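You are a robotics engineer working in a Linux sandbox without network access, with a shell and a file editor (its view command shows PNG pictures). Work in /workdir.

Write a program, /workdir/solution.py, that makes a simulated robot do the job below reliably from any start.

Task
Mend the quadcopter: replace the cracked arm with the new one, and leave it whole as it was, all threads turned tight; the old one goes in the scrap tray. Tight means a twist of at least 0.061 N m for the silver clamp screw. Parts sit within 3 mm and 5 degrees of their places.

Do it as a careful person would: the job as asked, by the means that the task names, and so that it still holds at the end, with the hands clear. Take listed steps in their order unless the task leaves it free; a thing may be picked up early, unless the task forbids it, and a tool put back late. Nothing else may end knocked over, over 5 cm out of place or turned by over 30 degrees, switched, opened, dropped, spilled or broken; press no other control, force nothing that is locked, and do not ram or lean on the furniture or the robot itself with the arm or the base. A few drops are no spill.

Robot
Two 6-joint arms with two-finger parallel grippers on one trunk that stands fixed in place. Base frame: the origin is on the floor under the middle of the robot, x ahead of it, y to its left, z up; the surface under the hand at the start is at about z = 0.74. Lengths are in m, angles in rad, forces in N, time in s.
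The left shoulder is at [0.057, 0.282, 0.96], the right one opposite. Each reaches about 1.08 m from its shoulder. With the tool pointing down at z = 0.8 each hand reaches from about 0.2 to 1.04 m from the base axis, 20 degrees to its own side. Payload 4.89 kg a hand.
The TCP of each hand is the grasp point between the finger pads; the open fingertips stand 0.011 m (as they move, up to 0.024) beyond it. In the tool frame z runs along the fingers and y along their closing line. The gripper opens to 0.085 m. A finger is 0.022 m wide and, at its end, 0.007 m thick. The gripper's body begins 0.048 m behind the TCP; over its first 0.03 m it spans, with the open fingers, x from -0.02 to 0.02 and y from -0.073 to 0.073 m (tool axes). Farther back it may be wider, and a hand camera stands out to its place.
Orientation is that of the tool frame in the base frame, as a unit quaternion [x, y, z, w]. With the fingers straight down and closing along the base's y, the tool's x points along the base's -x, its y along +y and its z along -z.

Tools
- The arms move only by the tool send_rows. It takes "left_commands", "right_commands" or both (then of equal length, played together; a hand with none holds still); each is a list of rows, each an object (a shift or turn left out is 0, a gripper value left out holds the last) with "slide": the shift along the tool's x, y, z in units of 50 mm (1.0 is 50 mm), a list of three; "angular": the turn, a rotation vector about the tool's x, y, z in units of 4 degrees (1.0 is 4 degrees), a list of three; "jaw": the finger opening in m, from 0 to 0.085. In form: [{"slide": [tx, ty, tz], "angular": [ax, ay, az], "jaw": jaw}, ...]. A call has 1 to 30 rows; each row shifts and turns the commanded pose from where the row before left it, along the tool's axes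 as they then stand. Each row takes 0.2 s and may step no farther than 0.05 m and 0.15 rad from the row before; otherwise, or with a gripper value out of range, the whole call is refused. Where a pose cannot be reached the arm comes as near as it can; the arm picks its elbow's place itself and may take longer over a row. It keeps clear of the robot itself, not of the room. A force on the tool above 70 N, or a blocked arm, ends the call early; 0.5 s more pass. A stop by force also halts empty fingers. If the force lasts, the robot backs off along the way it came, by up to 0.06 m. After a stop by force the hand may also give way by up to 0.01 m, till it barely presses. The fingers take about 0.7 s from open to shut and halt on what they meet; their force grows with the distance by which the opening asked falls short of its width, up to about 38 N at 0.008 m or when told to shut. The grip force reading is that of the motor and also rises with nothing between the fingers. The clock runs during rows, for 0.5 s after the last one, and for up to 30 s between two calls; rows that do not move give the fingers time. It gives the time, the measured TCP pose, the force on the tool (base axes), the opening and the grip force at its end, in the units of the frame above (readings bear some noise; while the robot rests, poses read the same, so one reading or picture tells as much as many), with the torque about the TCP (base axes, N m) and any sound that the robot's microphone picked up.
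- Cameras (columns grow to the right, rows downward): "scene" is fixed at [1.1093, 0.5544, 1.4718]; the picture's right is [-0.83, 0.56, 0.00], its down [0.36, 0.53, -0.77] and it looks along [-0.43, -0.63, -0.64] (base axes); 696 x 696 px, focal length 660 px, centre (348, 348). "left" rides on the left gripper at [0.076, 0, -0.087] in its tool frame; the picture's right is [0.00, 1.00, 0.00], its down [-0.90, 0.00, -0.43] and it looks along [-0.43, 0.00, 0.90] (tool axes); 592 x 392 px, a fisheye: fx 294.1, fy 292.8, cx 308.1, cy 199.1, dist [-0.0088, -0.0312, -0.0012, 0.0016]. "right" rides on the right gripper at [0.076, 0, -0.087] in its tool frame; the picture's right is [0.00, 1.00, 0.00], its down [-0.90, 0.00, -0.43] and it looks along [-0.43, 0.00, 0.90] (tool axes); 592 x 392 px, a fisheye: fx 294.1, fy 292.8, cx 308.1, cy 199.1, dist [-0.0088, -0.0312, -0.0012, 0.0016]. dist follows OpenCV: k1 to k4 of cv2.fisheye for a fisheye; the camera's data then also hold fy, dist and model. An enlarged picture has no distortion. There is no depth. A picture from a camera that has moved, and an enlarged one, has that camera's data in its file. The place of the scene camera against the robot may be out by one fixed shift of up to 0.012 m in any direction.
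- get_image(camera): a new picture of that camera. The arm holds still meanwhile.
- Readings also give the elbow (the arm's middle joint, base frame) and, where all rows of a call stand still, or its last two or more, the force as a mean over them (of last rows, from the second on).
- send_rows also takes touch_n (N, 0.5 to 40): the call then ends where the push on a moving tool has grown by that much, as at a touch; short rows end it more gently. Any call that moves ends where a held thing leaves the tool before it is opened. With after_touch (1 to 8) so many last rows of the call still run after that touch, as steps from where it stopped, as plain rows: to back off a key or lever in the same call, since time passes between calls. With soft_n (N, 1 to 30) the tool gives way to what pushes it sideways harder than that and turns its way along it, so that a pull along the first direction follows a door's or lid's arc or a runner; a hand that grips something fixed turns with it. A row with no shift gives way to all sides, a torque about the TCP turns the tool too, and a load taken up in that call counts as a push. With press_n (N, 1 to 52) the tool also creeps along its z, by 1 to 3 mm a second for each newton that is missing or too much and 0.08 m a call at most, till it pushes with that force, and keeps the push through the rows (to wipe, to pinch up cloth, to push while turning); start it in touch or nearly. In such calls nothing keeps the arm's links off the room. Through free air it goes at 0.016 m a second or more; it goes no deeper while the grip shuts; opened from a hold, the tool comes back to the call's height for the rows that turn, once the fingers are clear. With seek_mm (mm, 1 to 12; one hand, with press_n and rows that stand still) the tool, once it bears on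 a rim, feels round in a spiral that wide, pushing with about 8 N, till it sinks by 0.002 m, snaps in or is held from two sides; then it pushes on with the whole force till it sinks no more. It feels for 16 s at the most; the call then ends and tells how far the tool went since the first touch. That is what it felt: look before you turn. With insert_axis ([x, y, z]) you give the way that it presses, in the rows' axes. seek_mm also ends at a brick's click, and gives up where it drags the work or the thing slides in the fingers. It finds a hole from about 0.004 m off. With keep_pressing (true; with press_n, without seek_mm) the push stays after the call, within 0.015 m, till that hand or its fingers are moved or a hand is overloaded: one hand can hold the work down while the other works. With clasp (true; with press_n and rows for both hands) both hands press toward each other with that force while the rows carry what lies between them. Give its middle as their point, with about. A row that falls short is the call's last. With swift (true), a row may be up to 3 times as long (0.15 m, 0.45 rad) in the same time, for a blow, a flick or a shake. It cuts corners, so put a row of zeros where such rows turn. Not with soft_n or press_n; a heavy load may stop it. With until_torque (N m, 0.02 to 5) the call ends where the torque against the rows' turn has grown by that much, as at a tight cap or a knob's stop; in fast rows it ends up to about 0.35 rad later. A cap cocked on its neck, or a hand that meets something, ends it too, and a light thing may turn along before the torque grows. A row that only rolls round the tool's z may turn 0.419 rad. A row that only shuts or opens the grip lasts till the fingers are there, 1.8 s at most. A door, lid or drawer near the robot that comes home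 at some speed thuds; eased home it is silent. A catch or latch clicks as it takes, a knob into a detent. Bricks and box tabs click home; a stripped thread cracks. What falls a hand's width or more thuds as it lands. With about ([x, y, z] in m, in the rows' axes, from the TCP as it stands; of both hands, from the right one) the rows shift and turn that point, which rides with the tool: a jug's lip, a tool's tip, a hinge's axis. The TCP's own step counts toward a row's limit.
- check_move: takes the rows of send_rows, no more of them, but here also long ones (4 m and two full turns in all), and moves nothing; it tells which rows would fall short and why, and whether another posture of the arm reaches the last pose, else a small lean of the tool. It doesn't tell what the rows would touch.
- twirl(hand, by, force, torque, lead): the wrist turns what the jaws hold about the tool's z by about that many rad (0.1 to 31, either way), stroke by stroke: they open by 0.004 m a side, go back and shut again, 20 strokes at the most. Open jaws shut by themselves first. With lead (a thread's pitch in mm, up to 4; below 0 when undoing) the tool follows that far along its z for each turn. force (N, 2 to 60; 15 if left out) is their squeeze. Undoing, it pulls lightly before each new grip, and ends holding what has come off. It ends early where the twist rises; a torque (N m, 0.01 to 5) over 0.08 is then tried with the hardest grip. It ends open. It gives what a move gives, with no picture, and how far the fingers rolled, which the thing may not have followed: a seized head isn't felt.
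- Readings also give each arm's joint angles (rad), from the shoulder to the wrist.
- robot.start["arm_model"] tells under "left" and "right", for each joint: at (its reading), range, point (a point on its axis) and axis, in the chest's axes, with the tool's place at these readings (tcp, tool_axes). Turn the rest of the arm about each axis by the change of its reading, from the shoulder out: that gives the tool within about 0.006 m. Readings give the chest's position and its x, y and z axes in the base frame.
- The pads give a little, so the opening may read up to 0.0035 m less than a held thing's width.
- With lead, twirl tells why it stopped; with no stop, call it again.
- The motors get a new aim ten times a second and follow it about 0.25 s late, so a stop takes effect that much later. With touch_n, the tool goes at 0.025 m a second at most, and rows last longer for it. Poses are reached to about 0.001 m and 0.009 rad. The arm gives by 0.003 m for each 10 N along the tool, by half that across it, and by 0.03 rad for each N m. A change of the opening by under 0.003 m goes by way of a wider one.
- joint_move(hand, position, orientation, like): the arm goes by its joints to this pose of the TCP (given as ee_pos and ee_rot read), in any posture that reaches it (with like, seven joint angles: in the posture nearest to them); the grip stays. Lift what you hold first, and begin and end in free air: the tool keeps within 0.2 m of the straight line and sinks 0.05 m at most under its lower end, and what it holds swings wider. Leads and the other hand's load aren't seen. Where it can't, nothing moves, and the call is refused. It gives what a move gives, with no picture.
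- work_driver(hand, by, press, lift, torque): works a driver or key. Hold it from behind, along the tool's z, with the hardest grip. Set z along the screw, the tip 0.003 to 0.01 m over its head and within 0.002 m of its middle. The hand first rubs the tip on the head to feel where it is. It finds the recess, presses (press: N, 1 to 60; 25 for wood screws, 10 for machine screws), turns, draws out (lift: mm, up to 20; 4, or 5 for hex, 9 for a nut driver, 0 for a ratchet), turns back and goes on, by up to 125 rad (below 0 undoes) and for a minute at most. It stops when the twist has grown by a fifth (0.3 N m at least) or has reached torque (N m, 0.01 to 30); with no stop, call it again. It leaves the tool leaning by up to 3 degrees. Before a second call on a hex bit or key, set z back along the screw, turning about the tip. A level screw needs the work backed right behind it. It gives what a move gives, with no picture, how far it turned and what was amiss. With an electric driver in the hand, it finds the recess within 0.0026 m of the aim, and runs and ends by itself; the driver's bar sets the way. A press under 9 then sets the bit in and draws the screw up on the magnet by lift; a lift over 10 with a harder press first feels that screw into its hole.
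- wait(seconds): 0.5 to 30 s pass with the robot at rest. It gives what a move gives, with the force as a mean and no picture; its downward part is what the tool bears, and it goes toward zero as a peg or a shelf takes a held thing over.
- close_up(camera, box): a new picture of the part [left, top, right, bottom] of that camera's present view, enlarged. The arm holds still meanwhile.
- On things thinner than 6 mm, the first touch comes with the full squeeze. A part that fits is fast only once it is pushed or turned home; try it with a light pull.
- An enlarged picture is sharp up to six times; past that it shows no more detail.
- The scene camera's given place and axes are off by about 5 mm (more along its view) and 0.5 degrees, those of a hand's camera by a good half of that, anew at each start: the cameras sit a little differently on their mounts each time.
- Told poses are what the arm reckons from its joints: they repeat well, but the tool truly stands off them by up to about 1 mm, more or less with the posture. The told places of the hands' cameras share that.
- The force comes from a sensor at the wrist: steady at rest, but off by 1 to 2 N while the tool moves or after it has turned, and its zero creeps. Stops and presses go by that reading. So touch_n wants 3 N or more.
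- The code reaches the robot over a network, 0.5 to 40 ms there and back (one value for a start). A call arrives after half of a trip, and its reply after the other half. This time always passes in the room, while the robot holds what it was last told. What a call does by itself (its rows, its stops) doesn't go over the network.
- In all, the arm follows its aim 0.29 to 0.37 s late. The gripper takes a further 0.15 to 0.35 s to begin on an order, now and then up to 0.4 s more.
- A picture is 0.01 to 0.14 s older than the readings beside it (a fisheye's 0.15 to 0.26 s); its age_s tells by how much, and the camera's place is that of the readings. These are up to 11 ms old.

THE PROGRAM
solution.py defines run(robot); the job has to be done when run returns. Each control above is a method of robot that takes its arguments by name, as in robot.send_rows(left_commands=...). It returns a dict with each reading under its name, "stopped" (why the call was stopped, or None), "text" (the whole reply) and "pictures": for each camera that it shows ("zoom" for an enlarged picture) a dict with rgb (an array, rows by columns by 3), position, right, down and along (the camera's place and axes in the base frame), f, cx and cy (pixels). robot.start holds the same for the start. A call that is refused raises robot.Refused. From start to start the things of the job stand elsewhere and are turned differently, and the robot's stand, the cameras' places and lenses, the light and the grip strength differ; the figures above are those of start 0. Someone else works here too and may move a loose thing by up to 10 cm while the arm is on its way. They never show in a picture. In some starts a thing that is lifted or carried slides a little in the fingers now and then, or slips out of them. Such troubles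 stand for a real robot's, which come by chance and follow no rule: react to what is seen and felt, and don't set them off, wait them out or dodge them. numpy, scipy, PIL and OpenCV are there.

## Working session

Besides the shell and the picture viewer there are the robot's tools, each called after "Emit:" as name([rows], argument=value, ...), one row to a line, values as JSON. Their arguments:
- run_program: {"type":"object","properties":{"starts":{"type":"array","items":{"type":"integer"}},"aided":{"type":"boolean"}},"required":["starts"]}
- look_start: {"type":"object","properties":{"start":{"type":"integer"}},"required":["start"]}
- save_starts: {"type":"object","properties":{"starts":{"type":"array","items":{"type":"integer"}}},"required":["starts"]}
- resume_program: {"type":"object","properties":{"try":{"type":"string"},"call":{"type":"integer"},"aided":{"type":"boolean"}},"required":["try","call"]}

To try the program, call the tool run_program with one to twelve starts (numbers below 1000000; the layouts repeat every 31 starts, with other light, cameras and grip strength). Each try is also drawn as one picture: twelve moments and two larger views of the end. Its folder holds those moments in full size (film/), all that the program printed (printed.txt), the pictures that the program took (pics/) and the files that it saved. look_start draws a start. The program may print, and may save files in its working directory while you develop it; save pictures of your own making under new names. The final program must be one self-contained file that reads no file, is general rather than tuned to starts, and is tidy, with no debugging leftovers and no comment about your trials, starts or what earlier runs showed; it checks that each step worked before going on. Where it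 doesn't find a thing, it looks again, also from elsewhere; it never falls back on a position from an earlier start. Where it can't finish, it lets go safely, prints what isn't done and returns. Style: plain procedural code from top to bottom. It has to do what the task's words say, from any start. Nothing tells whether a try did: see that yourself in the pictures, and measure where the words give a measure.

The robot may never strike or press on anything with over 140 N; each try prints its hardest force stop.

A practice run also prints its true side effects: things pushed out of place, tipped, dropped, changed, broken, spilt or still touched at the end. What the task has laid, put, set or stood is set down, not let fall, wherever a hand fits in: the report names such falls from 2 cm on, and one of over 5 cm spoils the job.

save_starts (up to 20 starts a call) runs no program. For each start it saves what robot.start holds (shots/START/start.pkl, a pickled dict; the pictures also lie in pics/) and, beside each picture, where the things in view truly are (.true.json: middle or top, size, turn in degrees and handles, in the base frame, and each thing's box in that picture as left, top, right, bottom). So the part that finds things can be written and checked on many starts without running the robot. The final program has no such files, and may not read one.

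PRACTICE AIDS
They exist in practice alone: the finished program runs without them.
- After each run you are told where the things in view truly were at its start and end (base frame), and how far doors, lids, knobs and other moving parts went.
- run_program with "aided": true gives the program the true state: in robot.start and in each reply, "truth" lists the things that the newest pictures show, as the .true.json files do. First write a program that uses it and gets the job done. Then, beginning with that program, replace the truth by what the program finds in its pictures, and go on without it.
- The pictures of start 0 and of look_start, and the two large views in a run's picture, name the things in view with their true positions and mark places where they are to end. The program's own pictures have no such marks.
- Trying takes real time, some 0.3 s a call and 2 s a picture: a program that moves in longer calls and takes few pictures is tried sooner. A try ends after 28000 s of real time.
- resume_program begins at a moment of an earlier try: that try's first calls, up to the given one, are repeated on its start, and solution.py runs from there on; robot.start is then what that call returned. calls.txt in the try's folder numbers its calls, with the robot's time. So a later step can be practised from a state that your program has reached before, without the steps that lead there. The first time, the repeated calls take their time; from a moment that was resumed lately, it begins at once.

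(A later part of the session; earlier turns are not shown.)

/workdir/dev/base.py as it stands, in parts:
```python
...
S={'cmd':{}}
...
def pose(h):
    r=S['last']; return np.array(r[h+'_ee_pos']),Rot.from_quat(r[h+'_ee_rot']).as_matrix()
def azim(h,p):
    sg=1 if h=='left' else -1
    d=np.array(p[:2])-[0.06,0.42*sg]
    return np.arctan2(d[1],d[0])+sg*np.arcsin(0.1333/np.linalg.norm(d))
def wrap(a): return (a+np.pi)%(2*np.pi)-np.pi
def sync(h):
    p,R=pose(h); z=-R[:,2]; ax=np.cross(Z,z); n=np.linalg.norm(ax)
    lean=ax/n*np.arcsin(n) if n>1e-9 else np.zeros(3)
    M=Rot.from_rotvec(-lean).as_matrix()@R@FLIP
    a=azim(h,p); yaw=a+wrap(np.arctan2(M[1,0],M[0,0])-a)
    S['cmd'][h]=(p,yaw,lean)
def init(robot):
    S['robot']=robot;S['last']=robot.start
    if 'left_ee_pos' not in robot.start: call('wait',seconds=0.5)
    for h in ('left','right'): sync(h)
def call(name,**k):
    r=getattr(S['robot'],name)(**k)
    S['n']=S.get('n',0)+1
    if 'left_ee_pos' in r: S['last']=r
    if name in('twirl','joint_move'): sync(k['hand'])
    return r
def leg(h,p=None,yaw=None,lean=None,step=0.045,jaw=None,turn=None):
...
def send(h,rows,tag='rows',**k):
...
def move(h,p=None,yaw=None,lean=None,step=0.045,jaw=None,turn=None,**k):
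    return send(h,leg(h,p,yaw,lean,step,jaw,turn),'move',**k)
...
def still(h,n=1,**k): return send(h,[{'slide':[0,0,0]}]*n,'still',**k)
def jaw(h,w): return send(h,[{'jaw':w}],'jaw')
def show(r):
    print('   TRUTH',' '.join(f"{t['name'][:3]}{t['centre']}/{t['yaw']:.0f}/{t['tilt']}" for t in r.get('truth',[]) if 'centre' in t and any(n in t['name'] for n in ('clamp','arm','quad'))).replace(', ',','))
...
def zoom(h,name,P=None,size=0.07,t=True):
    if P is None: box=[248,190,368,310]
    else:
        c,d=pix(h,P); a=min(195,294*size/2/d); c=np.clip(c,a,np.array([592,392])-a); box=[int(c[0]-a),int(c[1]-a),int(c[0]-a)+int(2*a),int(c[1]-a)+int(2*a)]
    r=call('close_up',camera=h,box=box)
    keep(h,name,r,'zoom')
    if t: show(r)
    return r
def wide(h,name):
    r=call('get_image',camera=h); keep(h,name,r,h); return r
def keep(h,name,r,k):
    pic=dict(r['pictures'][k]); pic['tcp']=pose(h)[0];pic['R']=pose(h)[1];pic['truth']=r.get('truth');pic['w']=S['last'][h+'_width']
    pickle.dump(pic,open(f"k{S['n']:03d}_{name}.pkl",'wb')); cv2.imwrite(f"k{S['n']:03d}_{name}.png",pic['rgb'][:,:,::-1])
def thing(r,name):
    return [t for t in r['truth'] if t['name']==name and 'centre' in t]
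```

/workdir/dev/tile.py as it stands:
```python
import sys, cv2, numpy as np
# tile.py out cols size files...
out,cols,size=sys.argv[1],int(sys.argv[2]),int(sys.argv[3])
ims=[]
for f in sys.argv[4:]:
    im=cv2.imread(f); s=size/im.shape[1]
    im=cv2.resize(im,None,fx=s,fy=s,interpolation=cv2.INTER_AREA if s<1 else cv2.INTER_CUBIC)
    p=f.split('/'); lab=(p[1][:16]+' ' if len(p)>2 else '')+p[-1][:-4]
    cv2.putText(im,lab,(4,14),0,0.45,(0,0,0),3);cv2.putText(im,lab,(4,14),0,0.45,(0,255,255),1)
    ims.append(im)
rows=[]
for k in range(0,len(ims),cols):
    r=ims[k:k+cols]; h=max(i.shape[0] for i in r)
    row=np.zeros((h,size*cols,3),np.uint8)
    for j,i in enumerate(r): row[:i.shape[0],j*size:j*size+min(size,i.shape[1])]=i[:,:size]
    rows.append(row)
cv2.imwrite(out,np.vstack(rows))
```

```bash
cd /workdir; ls runs; cat runs/*7_start10/printed.txt | cut -c1-230
```

```text
003_start10
004_start10
005_start10
006_start10
007_start10
007_start3
007_start6
1 move err [-0.3  0.3  0.1] deg [ 0.1 -0.5 -0. ] t 2.3 p [0.3997, -0.4497, 1.0501] F [0.0, -0.1, -0.2] Tz 0.0 w 0.0851 g 0.0 j6 -0.494 
2 move err [-0.1 -0.4  0. ] deg [ 0.2  0.1 -0.1] t 4.4 p [0.6439, 0.0706, 0.93] F [-0.1, 1.2, -2.8] Tz 0.0 w 0.0605 g 0.1 j6 1.126 
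refused row 1 steps farther than a row can; nothing moved
4 move err [ 0.2 -0.2  0.6] deg [ 0.   0.  -0.2] t 5.3 p [0.6442, 0.0708, 0.8906] F [1.3, 1.4, -3.3] Tz 0.0 w 0.0605 g 0.0 j6 1.124 
   TRUTH new[0.65,-0.105,0.766]/71/0 red[0.644,0.071,0.769]/-135/0 sil[0.653,0.08,0.766]/-90/0 sil[0.635,0.062,0.766]/-90/0 cra[0.615,0.042,0.772]/-135/0 lon[0.693,0.12,0.778]/-90/0
c [0.64405241 0.07105241 0.78      ] None
6 move err [-0.4 -0.6  0.5] deg [ 0.   0.  -0.2] t 6.4 p [0.6437, 0.0705, 0.8255] F [-0.5, 1.4, -3.2] Tz 0.0 w 0.0605 g 0.0 j6 1.124 
8 move err [-0.1 -0.3  0.4] deg [-0.1  0.  -0.1] t 7.9 p [0.644, 0.0708, 0.8254] F [0.8, -1.1, 2.5] Tz -0.01 w 0.0605 g 0.0 j6 -0.449 
10 move err [-0.1 -0.3  0.2] deg [ 0.1  0.1 -0.1] t 9.4 p [0.644, 0.0708, 0.8252] F [0.7, -2.7, 7.7] Tz -0.01 w 0.0605 g 0.0 j6 -2.018 
12 move err [-0.1 -0.3  0.8] deg [-0.1 -0.   0.2] t 10.5 p [0.644, 0.0708, 0.8908] F [1.2, -2.7, 6.6] Tz -0.01 w 0.0605 g 0.0 j6 -2.012 
14 move err [ 0.4 -0.2  0.6] deg [0.1 0.2 0.2] t 12.4 p [0.6353, 0.0617, 0.8206] F [0.5, -2.9, 7.9] Tz 0.0 w 0.014 g 0.0 j6 -2.848 
15 move err [ 0.1 -0.1  0.2] deg [0.1 0.2 0.3] t 13.6 p [0.635, 0.0618, 0.8002] F [0.7, -2.2, 7.9] Tz -0.02 w 0.014 g 0.0 j6 -2.847 
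   TRUTH new[0.65,-0.105,0.766]/71/0 red[0.644,0.071,0.769]/-135/0 sil[0.653,0.08,0.766]/-90/0 sil[0.635,0.062,0.766]/-90/0 cra[0.615,0.042,0.772]/-135/0 lon[0.693,0.12,0.778]/-90/0
17 undo err [ 0.3 -0.6  0.4] deg [-0.1 -0.1  0.1] t 18.4 p [0.6352, 0.0613, 0.8011] F [0.6, 3.0, -7.5] Tz 0.0 w 0.0073 g 40.8 j6 2.85 
18 back err [ 0.  -0.7 -0. ] deg [ 0.1  0.1 -0.1] t 22.5 p [0.6349, 0.0612, 0.8007] F [0.5, -2.9, 7.7] Tz -0.01 w 0.0132 g 0.1 j6 -2.852 
19 undo err [-0.1 -0.5 -0. ] deg [ 0.   0.1 -0.3] t 27.0 p [0.6348, 0.0614, 0.8014] F [0.8, 2.2, -7.7] Tz 0.0 w 0.0081 g 41.2 j6 2.847 
20 back err [ 0.  -0.7 -0.1] deg [ 0.   0.1 -0. ] t 31.0 p [0.6349, 0.0612, 0.8013] F [0.4, -2.8, 7.2] Tz -0.01 w 0.0129 g 0.1 j6 -2.85 
21 undo err [-0.3 -0.4  0.3] deg [-0.1  0.   0.1] t 35.3 p [0.6346, 0.0615, 0.8025] F [0.6, 3.4, -6.8] Tz -0.01 w 0.0073 g 40.8 j6 2.85 
22 back err [ 0.2 -0.5  0.2] deg [0.1 0.2 0.1] t 39.1 p [0.6351, 0.0614, 0.8024] F [0.6, -3.6, 7.6] Tz -0.01 w 0.0132 g 0.0 j6 -2.85 
23 undo err [-0.1 -0.6  0.1] deg [-0.  -0.1  0.1] t 43.6 p [0.6348, 0.0613, 0.803] F [0.8, 2.9, -8.1] Tz -0.01 w 0.0081 g 41.3 j6 2.852 
24 back err [-0.2 -0.7 -0.1] deg [ 0.2  0.1 -0.3] t 47.6 p [0.6347, 0.0612, 0.8028] F [0.0, -3.3, 7.1] Tz -0.02 w 0.0129 g 0.0 j6 -2.852 
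25 undo err [-0.3 -0.7  0. ] deg [-0.1  0.1  0.1] t 51.9 p [0.6346, 0.0612, 0.8036] F [0.2, 3.4, -7.7] Tz 0.0 w 0.0073 g 40.5 j6 2.85 
   TRUTH new[0.65,-0.105,0.766]/71/0 red[0.644,0.071,0.769]/-135/0 sil[0.653,0.08,0.766]/-90/0 sil[0.635,0.062,0.77]/110/0 cra[0.615,0.042,0.772]/-135/0 lon[0.693,0.12,0.778]/-90/0
27 move err [-0.5 -0.7 -0.2] deg [-0.1  0.1 -0.1] t 52.8 p [0.6344, 0.0612, 0.8044] F [0.3, 3.5, -7.7] Tz 0.0 w 0.0073 g 41.2 j6 2.848 
28 move err [-0.1 -0.9 -0.3] deg [-0.1  0.1 -0.1] t 53.7 p [0.6348, 0.061, 0.8053] F [0.1, 3.2, -7.9] Tz 0.0 w 0.0073 g 40.6 j6 2.848 
29 move err [-0.3 -0.6 -0.1] deg [-0.1  0.1 -0.1] t 54.5 p [0.6346, 0.0613, 0.8075] F [0.6, 3.4, -8.4] Tz 0.0 w 0.0073 g 41.1 j6 2.848 
   TRUTH new[0.65,-0.105,0.766]/71/0 red[0.644,0.071,0.769]/-135/0 sil[0.653,0.08,0.766]/-90/0 sil[0.635,0.062,0.774]/110/0 cra[0.615,0.042,0.772]/-135/0 lon[0.693,0.12,0.778]/-90/0
31 move err [-0.5 -0.9 -0.3] deg [-0.1  0.1 -0.1] t 55.4 p [0.6344, 0.061, 0.8043] F [0.4, 3.6, -8.1] Tz 0.01 w 0.0073 g 40.8 j6 2.848 
32 jaw err [-0.5 -0.9 -0.4] deg [-0.1  0.1 -0.1] t 56.7 p [0.6344, 0.061, 0.8042] F [-0.1, 3.2, -7.7] Tz 0.01 w 0.0143 g 0.0 j6 2.848 
   TRUTH new[0.65,-0.105,0.766]/71/0 red[0.644,0.071,0.769]/-135/0 sil[0.653,0.08,0.766]/-90/0 sil[0.635,0.062,0.77]/111/0 cra[0.615,0.042,0.772]/-135/0 lon[0.693,0.12,0.778]/-90/0
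34 move err [-0.2 -0.6 -0.1] deg [-0.1  0.1 -0.1] t 57.6 p [0.6347, 0.0613, 0.8199] F [0.8, 2.8, -8.1] Tz 0.0 w 0.0143 g 0.0 j6 2.848 
36 move err [-0.5 -0.8  0.2] deg [0.1 0.1 0.2] t 66.9 p [0.6527, 0.0794, 0.8202] F [0.3, -3.4, 7.6] Tz -0.02 w 0.0143 g 0.1 j6 -2.845 
37 move err [-0.2 -0.8  0.2] deg [0.  0.1 0.4] t 68.1 p [0.653, 0.0794, 0.8002] F [0.3, -2.7, 8.2] Tz -0.01 w 0.0143 g 0.0 j6 -2.843 
   TRUTH new[0.65,-0.105,0.766]/71/0 red[0.644,0.071,0.769]/-135/0 sil[0.653,0.08,0.766]/-90/0 sil[0.635,0.062,0.77]/111/0 cra[0.615,0.042,0.772]/-135/0 lon[0.693,0.12,0.778]/-90/0
39 undo err [-0.2 -0.7  0.3] deg [-0.1  0.   0.4] t 72.7 p [0.653, 0.0795, 0.801] F [0.1, 3.3, -8.1] Tz 0.0 w 0.0073 g 41.1 j6 2.855 
40 back err [-0.2 -1.   0.3] deg [0.1 0.2 0. ] t 76.5 p [0.653, 0.0792, 0.801] F [0.5, -2.3, 6.9] Tz -0.01 w 0.0132 g 0.0 j6 -2.848 
41 undo err [-0.4 -0.8  0.4] deg [0.2 0.2 0.4] t 80.8 p [0.6528, 0.0794, 0.8018] F [0.1, 2.9, -8.2] Tz 0.0 w 0.0081 g 40.6 j6 2.857 
42 back err [-0.4 -1.1  0.1] deg [0.  0.1 0.1] t 84.8 p [0.6528, 0.0791, 0.8015] F [0.7, -2.5, 7.2] Tz -0.03 w 0.0129 g 0.0 j6 -2.847 
43 undo err [-0.  -0.8  0.4] deg [0.1 0.2 0.4] t 89.3 p [0.6532, 0.0794, 0.8026] F [0.7, 3.0, -9.0] Tz -0.01 w 0.0073 g 40.9 j6 2.855 
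44 back err [-0.2 -1.1  0. ] deg [0.  0.1 0.1] t 93.3 p [0.653, 0.0791, 0.8022] F [1.0, -2.5, 7.0] Tz -0.03 w 0.0132 g 0.0 j6 -2.847 
45 undo err [-0.1 -0.7 -0.1] deg [-0.1  0.1  0.2] t 97.8 p [0.6531, 0.0795, 0.8028] F [-0.1, 3.7, -8.3] Tz -0.01 w 0.0081 g 40.5 j6 2.854 
46 back err [ 0.3 -1.1  0.2] deg [-0.1  0.   0.1] t 102.1 p [0.6535, 0.0791, 0.8031] F [0.7, -2.6, 6.9] Tz -0.01 w 0.0129 g 0.1 j6 -2.848 
47 undo err [-0.2 -1.  -0.2] deg [ 0.1 -0.1  0.2] t 106.3 p [0.653, 0.0792, 0.8034] F [0.3, 3.2, -8.0] Tz 0.01 w 0.0073 g 41.2 j6 2.855 
   TRUTH new[0.65,-0.105,0.766]/71/0 red[0.644,0.071,0.77]/-135/0 sil[0.653,0.08,0.77]/114/0 sil[0.635,0.061,0.77]/111/0 cra[0.615,0.042,0.772]/-135/0 lon[0.693,0.12,0.778]/-90/0
49 move err [-0.5 -1.  -0.4] deg [ 0.1 -0.1  0.2] t 107.2 p [0.6527, 0.0792, 0.8042] F [0.3, 3.0, -8.1] Tz 0.01 w 0.0073 g 41.1 j6 2.854 
50 move err [-0.5 -0.8 -0.1] deg [ 0.1 -0.1  0.2] t 108.1 p [0.6527, 0.0794, 0.8055] F [0.4, 3.1, -8.4] Tz 0.01 w 0.0073 g 41.8 j6 2.854 
51 move err [-0.6 -1.  -0.2] deg [ 0.1 -0.1  0.2] t 108.9 p [0.6526, 0.0792, 0.8074] F [0.7, 3.0, -9.0] Tz 0.01 w 0.0073 g 40.9 j6 2.854 
   TRUTH new[0.65,-0.105,0.766]/71/0 red[0.644,0.071,0.77]/-135/0 sil[0.653,0.08,0.774]/114/0 sil[0.635,0.061,0.77]/111/0 cra[0.615,0.042,0.772]/-135/0 lon[0.693,0.12,0.778]/-90/0
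53 move err [-0.4 -0.9 -0.2] deg [ 0.1 -0.1  0.2] t 109.8 p [0.6528, 0.0793, 0.8044] F [0.5, 3.0, -7.9] Tz 0.01 w 0.0073 g 40.8 j6 2.854 
54 jaw err [-0.4 -0.9 -0.2] deg [ 0.1 -0.1  0.2] t 111.1 p [0.6528, 0.0793, 0.8044] F [0.1, 3.0, -7.9] Tz 0.01 w 0.0143 g 0.1 j6 2.854 
   TRUTH new[0.65,-0.105,0.766]/71/0 red[0.644,0.071,0.77]/-135/0 sil[0.653,0.08,0.77]/115/0 sil[0.635,0.061,0.77]/111/0 cra[0.615,0.042,0.772]/-135/0 lon[0.693,0.12,0.778]/-90/0
56 move err [-0.5 -1.  -0. ] deg [ 0.1 -0.1  0.2] t 112.0 p [0.6527, 0.0792, 0.82] F [0.6, 2.7, -8.5] Tz 0.0 w 0.0143 g 0.0 j6 2.854 
58 move err [-1.3 -0.3 -0.1] deg [-0.2  0.2  0.2] t 120.1 p [0.6428, 0.0708, 0.8199] F [0.3, -2.5, 6.4] Tz -0.01 w 0.0263 g 0.0 j6 -2.012 
   TRUTH new[0.65,-0.105,0.766]/71/0 red[0.644,0.071,0.77]/-135/0 sil[0.653,0.08,0.77]/115/0 sil[0.635,0.061,0.77]/111/0 cra[0.615,0.042,0.772]/-135/0 lon[0.693,0.12,0.778]/-90/0
60 move err [-0.6 -0.8 -0.2] deg [-0.1  0.2  0.4] t 121.8 p [0.6435, 0.0703, 0.7918] F [0.3, -2.8, 7.0] Tz 0.01 w 0.0263 g 0.1 j6 -2.009 
61 jaw err [-0.5 -0.7 -0.1] deg [-0.1  0.2  0.4] t 123.2 p [0.6436, 0.0704, 0.7919] F [0.6, -3.0, 7.8] Tz 0.0 w 0.016 g 41.3 j6 -2.011 
   TRUTH new[0.65,-0.105,0.766]/71/0 red[0.644,0.071,0.77]/-135/1 sil[0.653,0.08,0.77]/115/0 sil[0.635,0.061,0.77]/111/0 cra[0.615,0.042,0.772]/-135/0 lon[0.693,0.12,0.778]/-90/0
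63 move err [-0.6 -0.7  0. ] deg [-0.1  0.2  0.4] t 124.3 p [0.6435, 0.0704, 0.794] F [0.5, -3.2, 6.5] Tz -0.01 w 0.016 g 40.8 j6 -2.009 
64 move err [-0.3 -0.5 -0.4] deg [-0.2  0.2  0.4] t 125.4 p [0.6438, 0.0706, 0.7956] F [0.4, -2.8, 5.4] Tz -0.02 w 0.016 g 40.7 j6 -2.009 
65 move err [-0.6 -0.7 -0.3] deg [-0.2  0.2  0.4] t 126.2 p [0.6435, 0.0704, 0.7967] F [0.2, -2.8, 5.9] Tz -0.02 w 0.016 g 40.5 j6 -2.009 
66 move err [-0.4 -0.5 -0.3] deg [-0.2  0.2  0.4] t 127.1 p [0.6437, 0.0706, 0.7977] F [0.4, -2.4, 6.4] Tz -0.02 w 0.016 g 40.5 j6 -2.009 
   TRUTH new[0.65,-0.105,0.766]/71/0 red[0.644,0.071,0.775]/-135/1 sil[0.653,0.08,0.772]/115/1 sil[0.635,0.061,0.772]/111/1 cra[0.615,0.042,0.772]/-135/0 lon[0.693,0.12,0.778]/-90/0
68 move err [-0.5 -0.6 -0.1] deg [-0.2  0.2  0.4] t 128.2 p [0.6436, 0.0705, 0.7999] F [0.3, -2.4, 5.9] Tz -0.02 w 0.016 g 40.1 j6 -2.009 
69 move err [-0.5 -0.4 -0.4] deg [-0.2  0.2  0.4] t 129.5 p [0.6436, 0.0707, 0.8036] F [0.2, -2.8, 5.7] Tz -0.03 w 0.016 g 40.8 j6 -2.009 
   TRUTH new[0.65,-0.105,0.766]/71/0 red[0.644,0.071,0.781]/-135/1 sil[0.653,0.08,0.778]/115/1 sil[0.635,0.061,0.778]/111/1 cra[0.615,0.042,0.772]/-135/0 lon[0.693,0.12,0.778]/-90/0
71 move err [-0.3 -0.5 -0.1] deg [-0.2  0.2  0.4] t 131.0 p [0.6438, 0.0706, 0.8199] F [0.2, -2.6, 5.8] Tz -0.02 w 0.016 g 40.9 j6 -2.009 
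   TRUTH new[0.65,-0.105,0.766]/71/0 red[0.644,0.071,0.797]/-135/1 sil[0.653,0.08,0.794]/115/1 sil[0.635,0.061,0.794]/111/1 cra[0.615,0.042,0.772]/-135/0 lon[0.693,0.12,0.778]/-90/0
73 move err [-0.8 -0.2 -0.5] deg [-0.2  0.2  0.4] t 132.5 p [0.6001, 0.1055, 0.8195] F [0.8, -1.9, 6.1] Tz -0.01 w 0.016 g 40.6 j6 -2.04 
74 move err [-0.8 -0.7 -0.5] deg [-0.2  0.2  0.4] t 133.9 p [0.6001, 0.105, 0.7875] F [0.2, -3.0, 6.6] Tz -0.02 w 0.016 g 40.2 j6 -2.039 
75 move err [-0.9 -1.   4.1] deg [-0.2  0.2  0.4] t 136.4 p [0.6, 0.1047, 0.7741] F [0.1, 0.3, 0.9] Tz 0.02 w 0.016 g 40.8 j6 -2.039 ['stopped in row 10 (left hand): the force on the tool changed by as much as was asked; the ']
   TRUTH new[0.65,-0.105,0.766]/71/0 red[0.6,0.105,0.752]/-135/1 sil[0.609,0.114,0.759]/115/0 sil[0.591,0.096,0.759]/111/0 cra[0.615,0.042,0.772]/-135/0 lon[0.693,0.12,0.778]/-90/0
77 jaw err [-0.1  0.   0. ] deg [-0.2  0.2  0.4] t 137.7 p [0.5999, 0.1047, 0.7741] F [-0.2, 0.1, 0.0] Tz 0.01 w 0.0263 g 0.0 j6 -2.039 
78 move err [-0.5  0.4 -0.2] deg [-0.2  0.2  0.4] t 139.2 p [0.6004, 0.1061, 0.8198] F [0.0, 0.0, -0.7] Tz 0.0 w 0.0263 g 0.0 j6 -2.04 
   TRUTH new[0.65,-0.105,0.766]/71/0 red[0.6,0.105,0.751]/-135/0 sil[0.609,0.114,0.759]/115/0 sil[0.591,0.096,0.759]/111/0 cra[0.615,0.042,0.772]/-135/0 lon[0.693,0.12,0.778]/-90/0
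80 move err [ 0.2  0.4 -0.1] deg [0.1 0.1 0.3] t 140.3 p [0.6138, 0.041, 0.8199] F [0.1, 0.1, -0.9] Tz 0.02 w 0.0263 g 0.1 j6 -1.951 
   TRUTH new[0.65,-0.105,0.766]/71/0 red[0.6,0.105,0.751]/-135/0 sil[0.609,0.114,0.759]/115/0 sil[0.591,0.096,0.759]/111/0 cra[0.615,0.042,0.772]/-135/0 lon[0.693,0.12,0.778]/-90/0
82 move err [0.2 0.2 0.1] deg [-0.1  0.2  0.4] t 142.0 p [0.6138, 0.0408, 0.7781] F [-0.2, 0.1, -0.3] Tz 0.0 w 0.0263 g 0.1 j6 -1.951 
83 jaw err [0.2 0.2 0.1] deg [-0.2  0.2  0.3] t 143.5 p [0.6138, 0.0408, 0.7781] F [0.4, -0.3, -0.4] Tz -0.01 w 0.016 g 40.7 j6 -1.953 
   TRUTH new[0.65,-0.105,0.766]/71/0 red[0.6,0.105,0.751]/-135/0 sil[0.609,0.114,0.759]/115/0 sil[0.591,0.096,0.759]/111/0 cra[0.615,0.042,0.772]/-135/0 lon[0.693,0.12,0.778]/-90/0
85 move err [-0.   0.2 -0.2] deg [-0.1  0.2  0.3] t 144.6 p [0.6136, 0.0408, 0.7808] F [0.5, -0.1, -1.3] Tz -0.03 w 0.016 g 40.6 j6 -1.951 
86 move err [0.1 0.3 0.2] deg [-0.1  0.2  0.3] t 145.6 p [0.6137, 0.0409, 0.7862] F [0.3, -0.3, -1.6] Tz -0.02 w 0.016 g 40.7 j6 -1.951 
87 move err [-0.   0.2 -0.2] deg [-0.1  0.2  0.4] t 146.9 p [0.6136, 0.0408, 0.7918] F [0.2, -0.4, -2.1] Tz 0.01 w 0.016 g 40.9 j6 -1.951 
   TRUTH new[0.65,-0.105,0.766]/71/0 red[0.6,0.105,0.751]/-135/0 sil[0.609,0.114,0.759]/115/0 sil[0.591,0.096,0.759]/111/0 cra[0.615,0.042,0.786]/-135/0 lon[0.693,0.12,0.778]/-90/0
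89 move err [ 0.1  0.4 -0.2] deg [-0.1  0.2  0.4] t 148.4 p [0.6137, 0.041, 0.8298] F [0.1, -0.2, -1.0] Tz -0.02 w 0.016 g 40.4 j6 -1.951 
   TRUTH new[0.65,-0.105,0.766]/71/0 red[0.6,0.105,0.751]/-135/0 sil[0.609,0.114,0.759]/115/0 sil[0.591,0.096,0.759]/111/0 cra[0.615,0.042,0.824]/-135/0 lon[0.693,0.12,0.778]/-90/0
91 move err [ 0.1 -0.2 -0.5] deg [-0.1  0.2  0.3] t 149.9 p [0.543, -0.0303, 0.8295] F [0.4, 0.4, -1.2] Tz -0.01 w 0.016 g 41.0 j6 -1.805 
   TRUTH new[0.65,-0.105,0.766]/71/0 red[0.6,0.105,0.751]/-135/0 sil[0.609,0.114,0.759]/115/0 sil[0.591,0.096,0.759]/111/0 cra[0.544,-0.029,0.824]/-135/0 lon[0.693,0.12,0.778]/-90/0
```

```bash
cd /workdir; D=runs/007_start10; E=runs/007_start3; F=runs/007_start6; ls $D/*.png | xargs -n1 basename | tr '\n' ' '; python3 dev/tile.py dev/t.png 4 450 $D/k059_loose.png $D/k072_lifted.png $D/k079_parked.png $D/k081_oldarm.png $D/k084_oldgrip.png $D/k088_oldlift.png $D/k090_oldlift.png $D/k093_seat.png $E/k081_oldarm.png $E/k088_oldlift.png $F/k090_oldlift.png $F/k093_seat.png
```

```text
film.png k003_over.png k005_cal.png k007_cal.png k009_cal.png k011_cal.png k013_cal.png k016_pre.png k026_undone.png k030_pulled.png k033_released.png k038_pre.png k048_undone.png k052_pulled.png k055_released.png k059_loose.png k062_clamp.png k067_lift.png k070_lift.png k072_lifted.png k076_parked.png k079_parked.png k081_oldarm.png k084_oldgrip.png k088_oldlift.png k090_oldlift.png k092_carry.png k093_seat.png 
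```

View /workdir/dev/t.png

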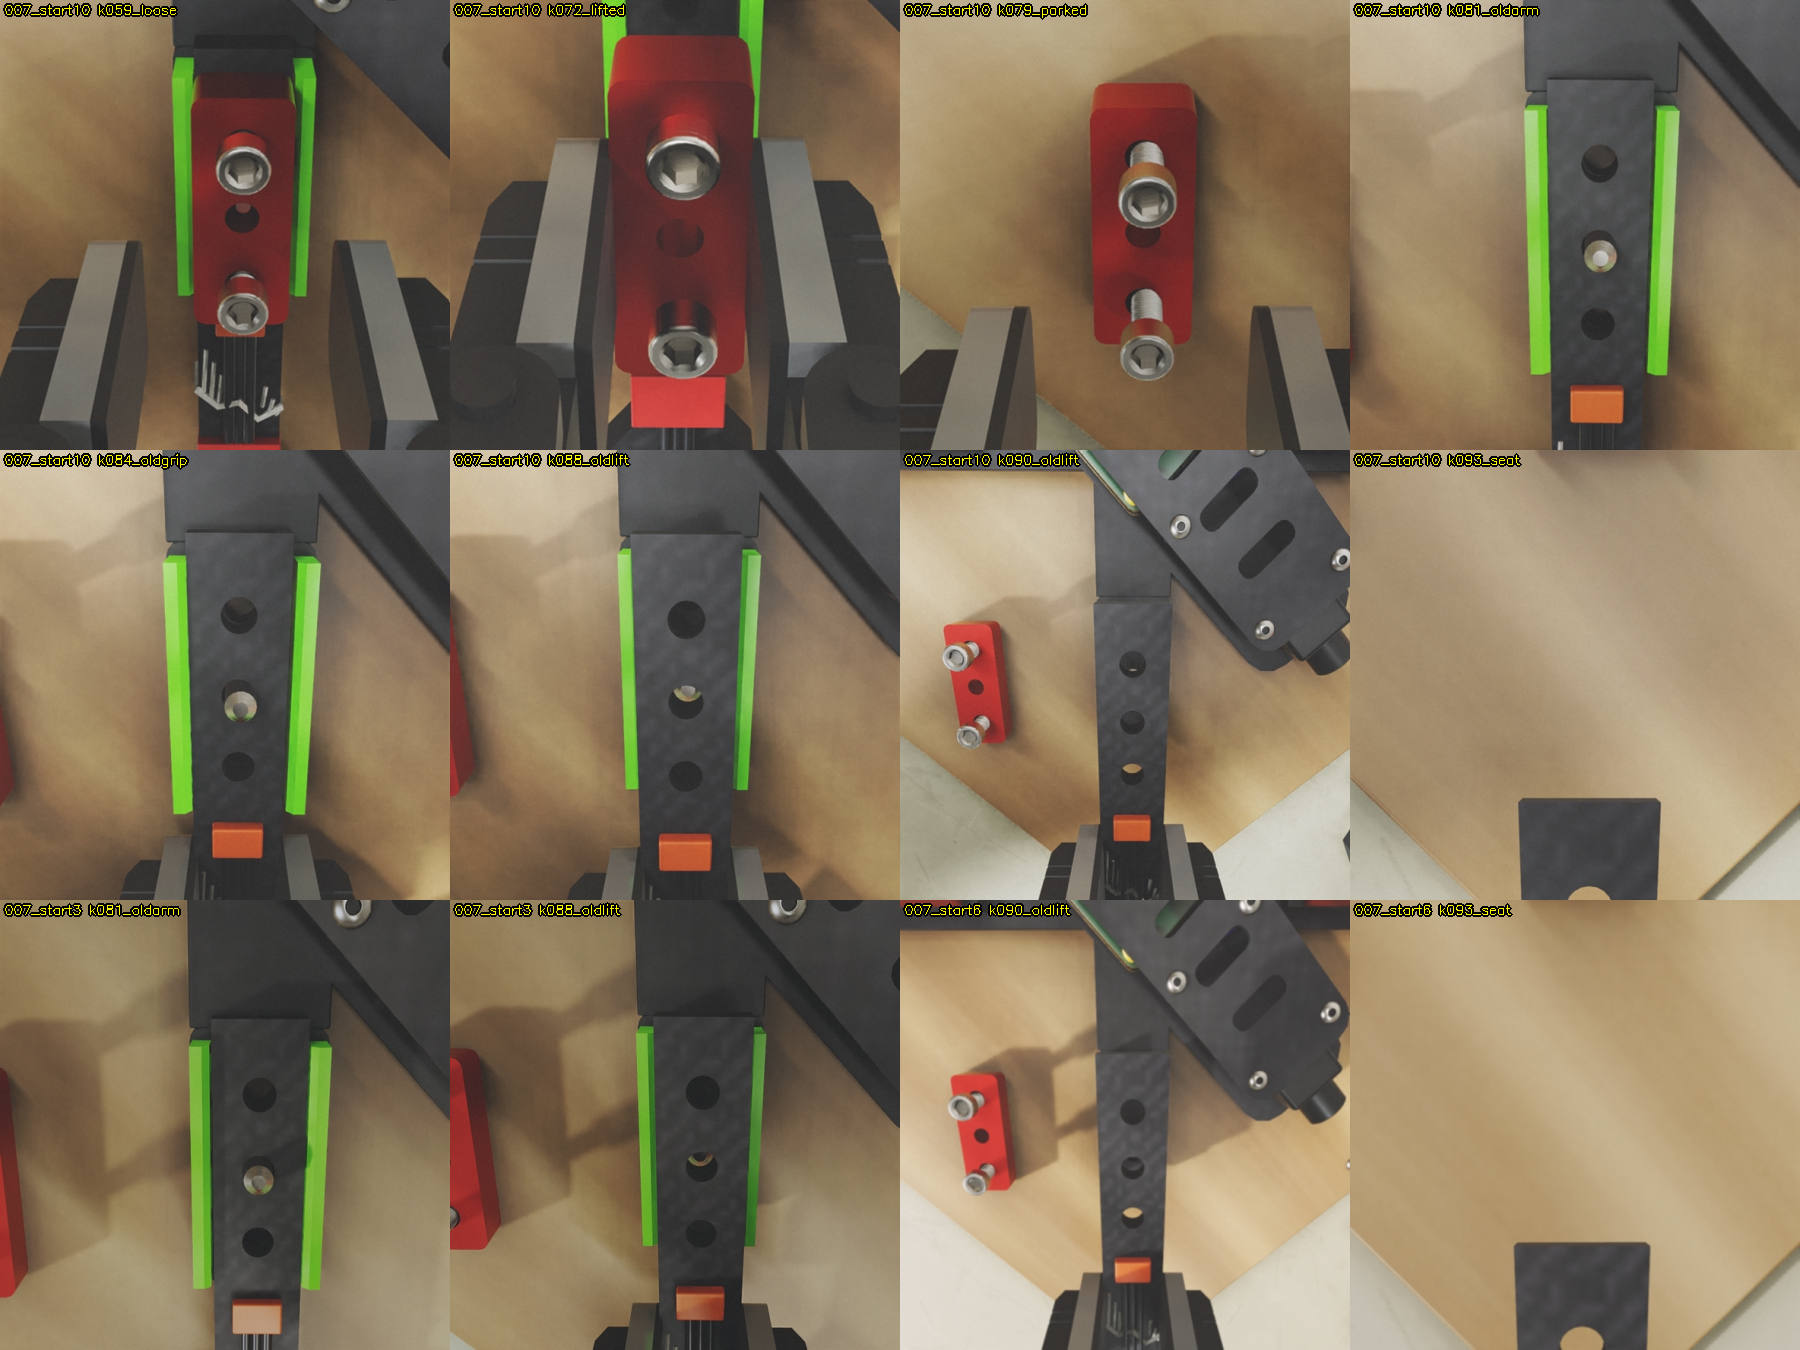

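```bash
cd /workdir; cat >> dev/base.py <<'E'
import builtins
def print(*a):
    with open('log.txt','a') as f: builtins.print(*a,file=f)
def slack(h,p,lean=(0,0,0)):
    sg=1 if h=='left' else -1
    up=Rot.from_rotvec(lean).apply(Z); w=np.array(p)+0.242*up
    a=azim(h,w); n=np.array([-np.sin(a),np.cos(a),0]); e=np.cross(n,up); e/=np.linalg.norm(e)
    q=w-0.0997*e+sg*0.1333*n-[0.06,0.42*sg,0.96]
    return 0.8172-np.linalg.norm(q)
def lean_for(h,p,m=0.012):
    a=azim(h,p)
    for d in range(0,45):
        l=-np.radians(d)*np.array([-np.sin(a),np.cos(a),0])
        if slack(h,p,l)>m: break
    return l
E
cat dev/base.py > solution.py; cat >> solution.py <<'E'
def run(robot):
    init(robot); h='left'
    t=thing(robot.start,'red arm clamp')[0]; c=np.array(t['centre']); c[2]=0.78; a=np.radians(t['yaw']); u=np.array([np.cos(a),np.sin(a),0]); v=np.cross(Z,u)
    y0=wrap(a+np.pi); y1=y0-np.pi
    move('right',[0.35,-0.55,1.05])
    move(h,c+Z*0.15,y0,(0,0,0),jaw=0.06); r=wide(h,'over')
    move(h,c+Z*0.11,y0); r=zoom(h,'cal',c)
    q=[np.array(x['centre']) for x in thing(r,'silver clamp screw')]+[np.array(x['centre']) for x in thing(r,'red arm clamp')]+[np.array(x['centre'])+u*0.069 for x in thing(r,'long-range quadcopter')]
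    c=np.mean(q,0); c[2]=0.78; print('c',c)
    for z,dy in ((0.045,0),(0.045,-90),(0.045,-180),(0.11,-180)):
        move(h,c+Z*z,y0+np.radians(dy)); zoom(h,'cal',c,t=False)
    for k in (1,-1):
        s=c+u*0.013*k; mid=azim(h,s)
        send(h,leg(h,s+Z*0.04,jaw=0.014)+leg(h,None,mid-2.85)+leg(h,s+Z*0.020,step=0.007)); zoom(h,'pre')
        for i in range(5):
            z=0.020+0.00072*(i+1)
            send(h,[{'jaw':0.0}]+leg(h,None,mid)+leg(h,s+Z*z)+leg(h,None,mid+2.85),'undo')
            if i<4: send(h,[{'jaw':0.013}]+leg(h,None,mid-2.85),'back')
        move(h,s+Z*(z+0.004),step=0.002); zoom(h,'pulled')
        send(h,leg(h,s+Z*(z+0.001))+[{'jaw':0.014}]+leg(h,s+Z*0.04))
    send(h,leg(h,c+Z*0.04,jaw=0.026)+leg(h,None,y1)); zoom(h,'loose',c)
    move(h,c+Z*0.012,step=0.007); jaw(h,0.0); zoom(h,'clamp')
    move(h,c+Z*0.020,step=0.002); zoom(h,'lift')
    move(h,c+Z*0.04,step=0.005); zoom(h,'lifted')
    park=c+u*0.006-v*0.055
    send(h,leg(h,park+Z*0.04,step=0.015)+leg(h,park+Z*0.008,step=0.01))
    move(h,park-Z*0.01,step=0.002,touch_n=3); zoom(h,'parked')
    jaw(h,0.026)
    g=c+u*0.043
    send(h,leg(h,park+Z*0.04,step=0.015)+leg(h,g+Z*0.04)); zoom(h,'oldarm',c-Z*0.016)
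    move(h,g-Z*0.002,step=0.01); jaw(h,0.0); zoom(h,'oldgrip',c-Z*0.016)
    send(h,leg(h,g+Z*0.014,step=0.003)+leg(h,g+Z*0.09,step=0.015)); zoom(h,'oldlift',c+Z*0.076,0.08)
    r=call('get_image',camera='scene'); keep(h,'scene',r,'scene')
    t=(thing(r,'scrap tray')+thing(robot.start,'scrap tray'))[0]; T=np.array(t['centre']); 
    mid=azim(h,T); ty=min((mid+wrap(np.radians(t['yaw'])+k*np.pi-mid) for k in (0,1)),key=lambda y:abs(y-y1)+9*(abs(y-mid)>2.8))
    T[2]=0.87; l=lean_for(h,T); print('lean',np.degrees(np.linalg.norm(l)))
    move(h,T,ty,l); r=wide(h,'tray'); show(r)
    t=(thing(r,'scrap tray')+[t])[0]; T=np.array(t['centre']); T[2]=0.83; l=lean_for(h,T); ty+=wrap(2*(np.radians(t['yaw'])-ty))/2
    move(h,T,ty,l); T[2]=0.79; move(h,T,step=0.015); T[2]=0.765; move(h,T,step=0.003,touch_n=3); show(wide(h,'intray'))
    jaw(h,0.03); T[2]=0.87; move(h,T,step=0.02); show(wide(h,'left'))
    N=np.array(thing(robot.start,'new arm')[0]['centre'])
    move(h,N+Z*0.16,None,(0,0,0),jaw=0.06); r=wide(h,'newwide')
    for k in range(2):
        t=thing(r,'new arm')[0]; N=np.array(t['centre']); mid=azim(h,N); ny=mid+np.clip(wrap(np.radians(t['yaw'])-mid),-3,3); b=np.radians(t['yaw'])
        l=-np.radians(t['tilt'])*np.array([-np.sin(b),np.cos(b),0]); A=(Rot.from_rotvec(l)*Rot.from_euler('z',b)).as_matrix()
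        H=N-A@[0.041,0,0.008]; G=H+A@[0.043,0,0.016]
        if k==0: send(h,leg(h,None,ny)+leg(h,G+A[:,2]*0.10+A[:,1]*0.05,None,l))
        else: move(h,G+A[:,2]*0.06,ny,l,jaw=0.032)
        r=zoom(h,'new',N,0.17)
    move(h,G+A[:,2]*0.012,step=0.012); r=move(h,G,step=0.003,touch_n=3)
    jaw(h,0.0); zoom(h,'newgrip',H,0.08)
    P=np.array([G[0],G[1],0.86]); send(h,leg(h,G+Z*0.02,step=0.005)+leg(h,P,None,(0,0,0),step=0.02))
    def hole(): 
        p,R=pose(h); return p+R@[0.043,0,0.016]
    zoom(h,'newheld',hole(),0.08)
    send(h,leg(h,None,y1,turn=0.3)+leg(h,g+Z*0.08,step=0.03)+leg(h,g+Z*0.03+v*0.03,step=0.02)); zoom(h,'seat',c-Z*0.016)
    move(h,g+Z*0.02,step=0.01); r=zoom(h,'newheld',hole(),0.08)
    t=thing(r,'new arm')[0]; e=c+u*0.041-np.array(t['centre']); e[2]=0; e=u*(e@u); print('inhand',e)
    if np.linalg.norm(e)>0.02: return
    move(h,g+e+Z*0.016); move(h,g+e-Z*0.006,step=0.002,touch_n=4); zoom(h,'newin',hole(),0.08)
    jaw(h,0.026); move(h,g+Z*0.04,step=0.015); zoom(h,'seated',c-Z*0.016)
    move(h,park+Z*0.04); r=zoom(h,'parked',park-Z*0.02)
    t=thing(r,'red arm clamp')[0]; park[:2]=t['centre'][:2]
    move(h,park-Z*0.006,step=0.01); jaw(h,0.0)
    send(h,leg(h,park+Z*0.01,step=0.004)+leg(h,park+Z*0.035,step=0.01)+leg(h,c+Z*0.035,step=0.015)+leg(h,c+Z*0.026,step=0.005)); zoom(h,'clampheld')
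    move(h,c+Z*0.006,step=0.002,touch_n=4); zoom(h,'clampin')
    jaw(h,0.026); move(h,c+Z*0.045,step=0.01); r=zoom(h,'loose',c)
    for k in (-1,1):
        s=c+u*0.013*k; mid=azim(h,s); z=0.0235
        send(h,leg(h,s+Z*0.045,jaw=0.014)+leg(h,None,mid+2.85)+leg(h,s+Z*z,step=0.007)); zoom(h,'pre')
        for i in range(8):
            z=max(0.020,z-0.00072)
            jaw(h,0.0)
            r=send(h,leg(h,s+Z*z)+leg(h,None,mid-2.0),'drive',until_torque=0.05); zoom(h,'drive')
            if r['stopped']: break
            send(h,[{'jaw':0.013}]+leg(h,None,mid+2.85),'back')
        sync(h); S['cmd'][h]=(s+Z*z,S['cmd'][h][1],np.zeros(3))
        still(h,2)
        for d in (0.03,0.03,0.05,0.05,0.1,0.1,0.2,0.3) if k==1 else (0.03,0.03):
            send(h,leg(h,None,S['cmd'][h][1]-d,turn=0.05)+[{'slide':[0,0,0]}]*2,'tight'); zoom(h,'tight')
        send(h,[{'jaw':0.014}]+leg(h,s+Z*0.045))
    move(h,c+Z*0.1,jaw=0.05); zoom(h,'end',c)
E
```

```text
(no output)
```

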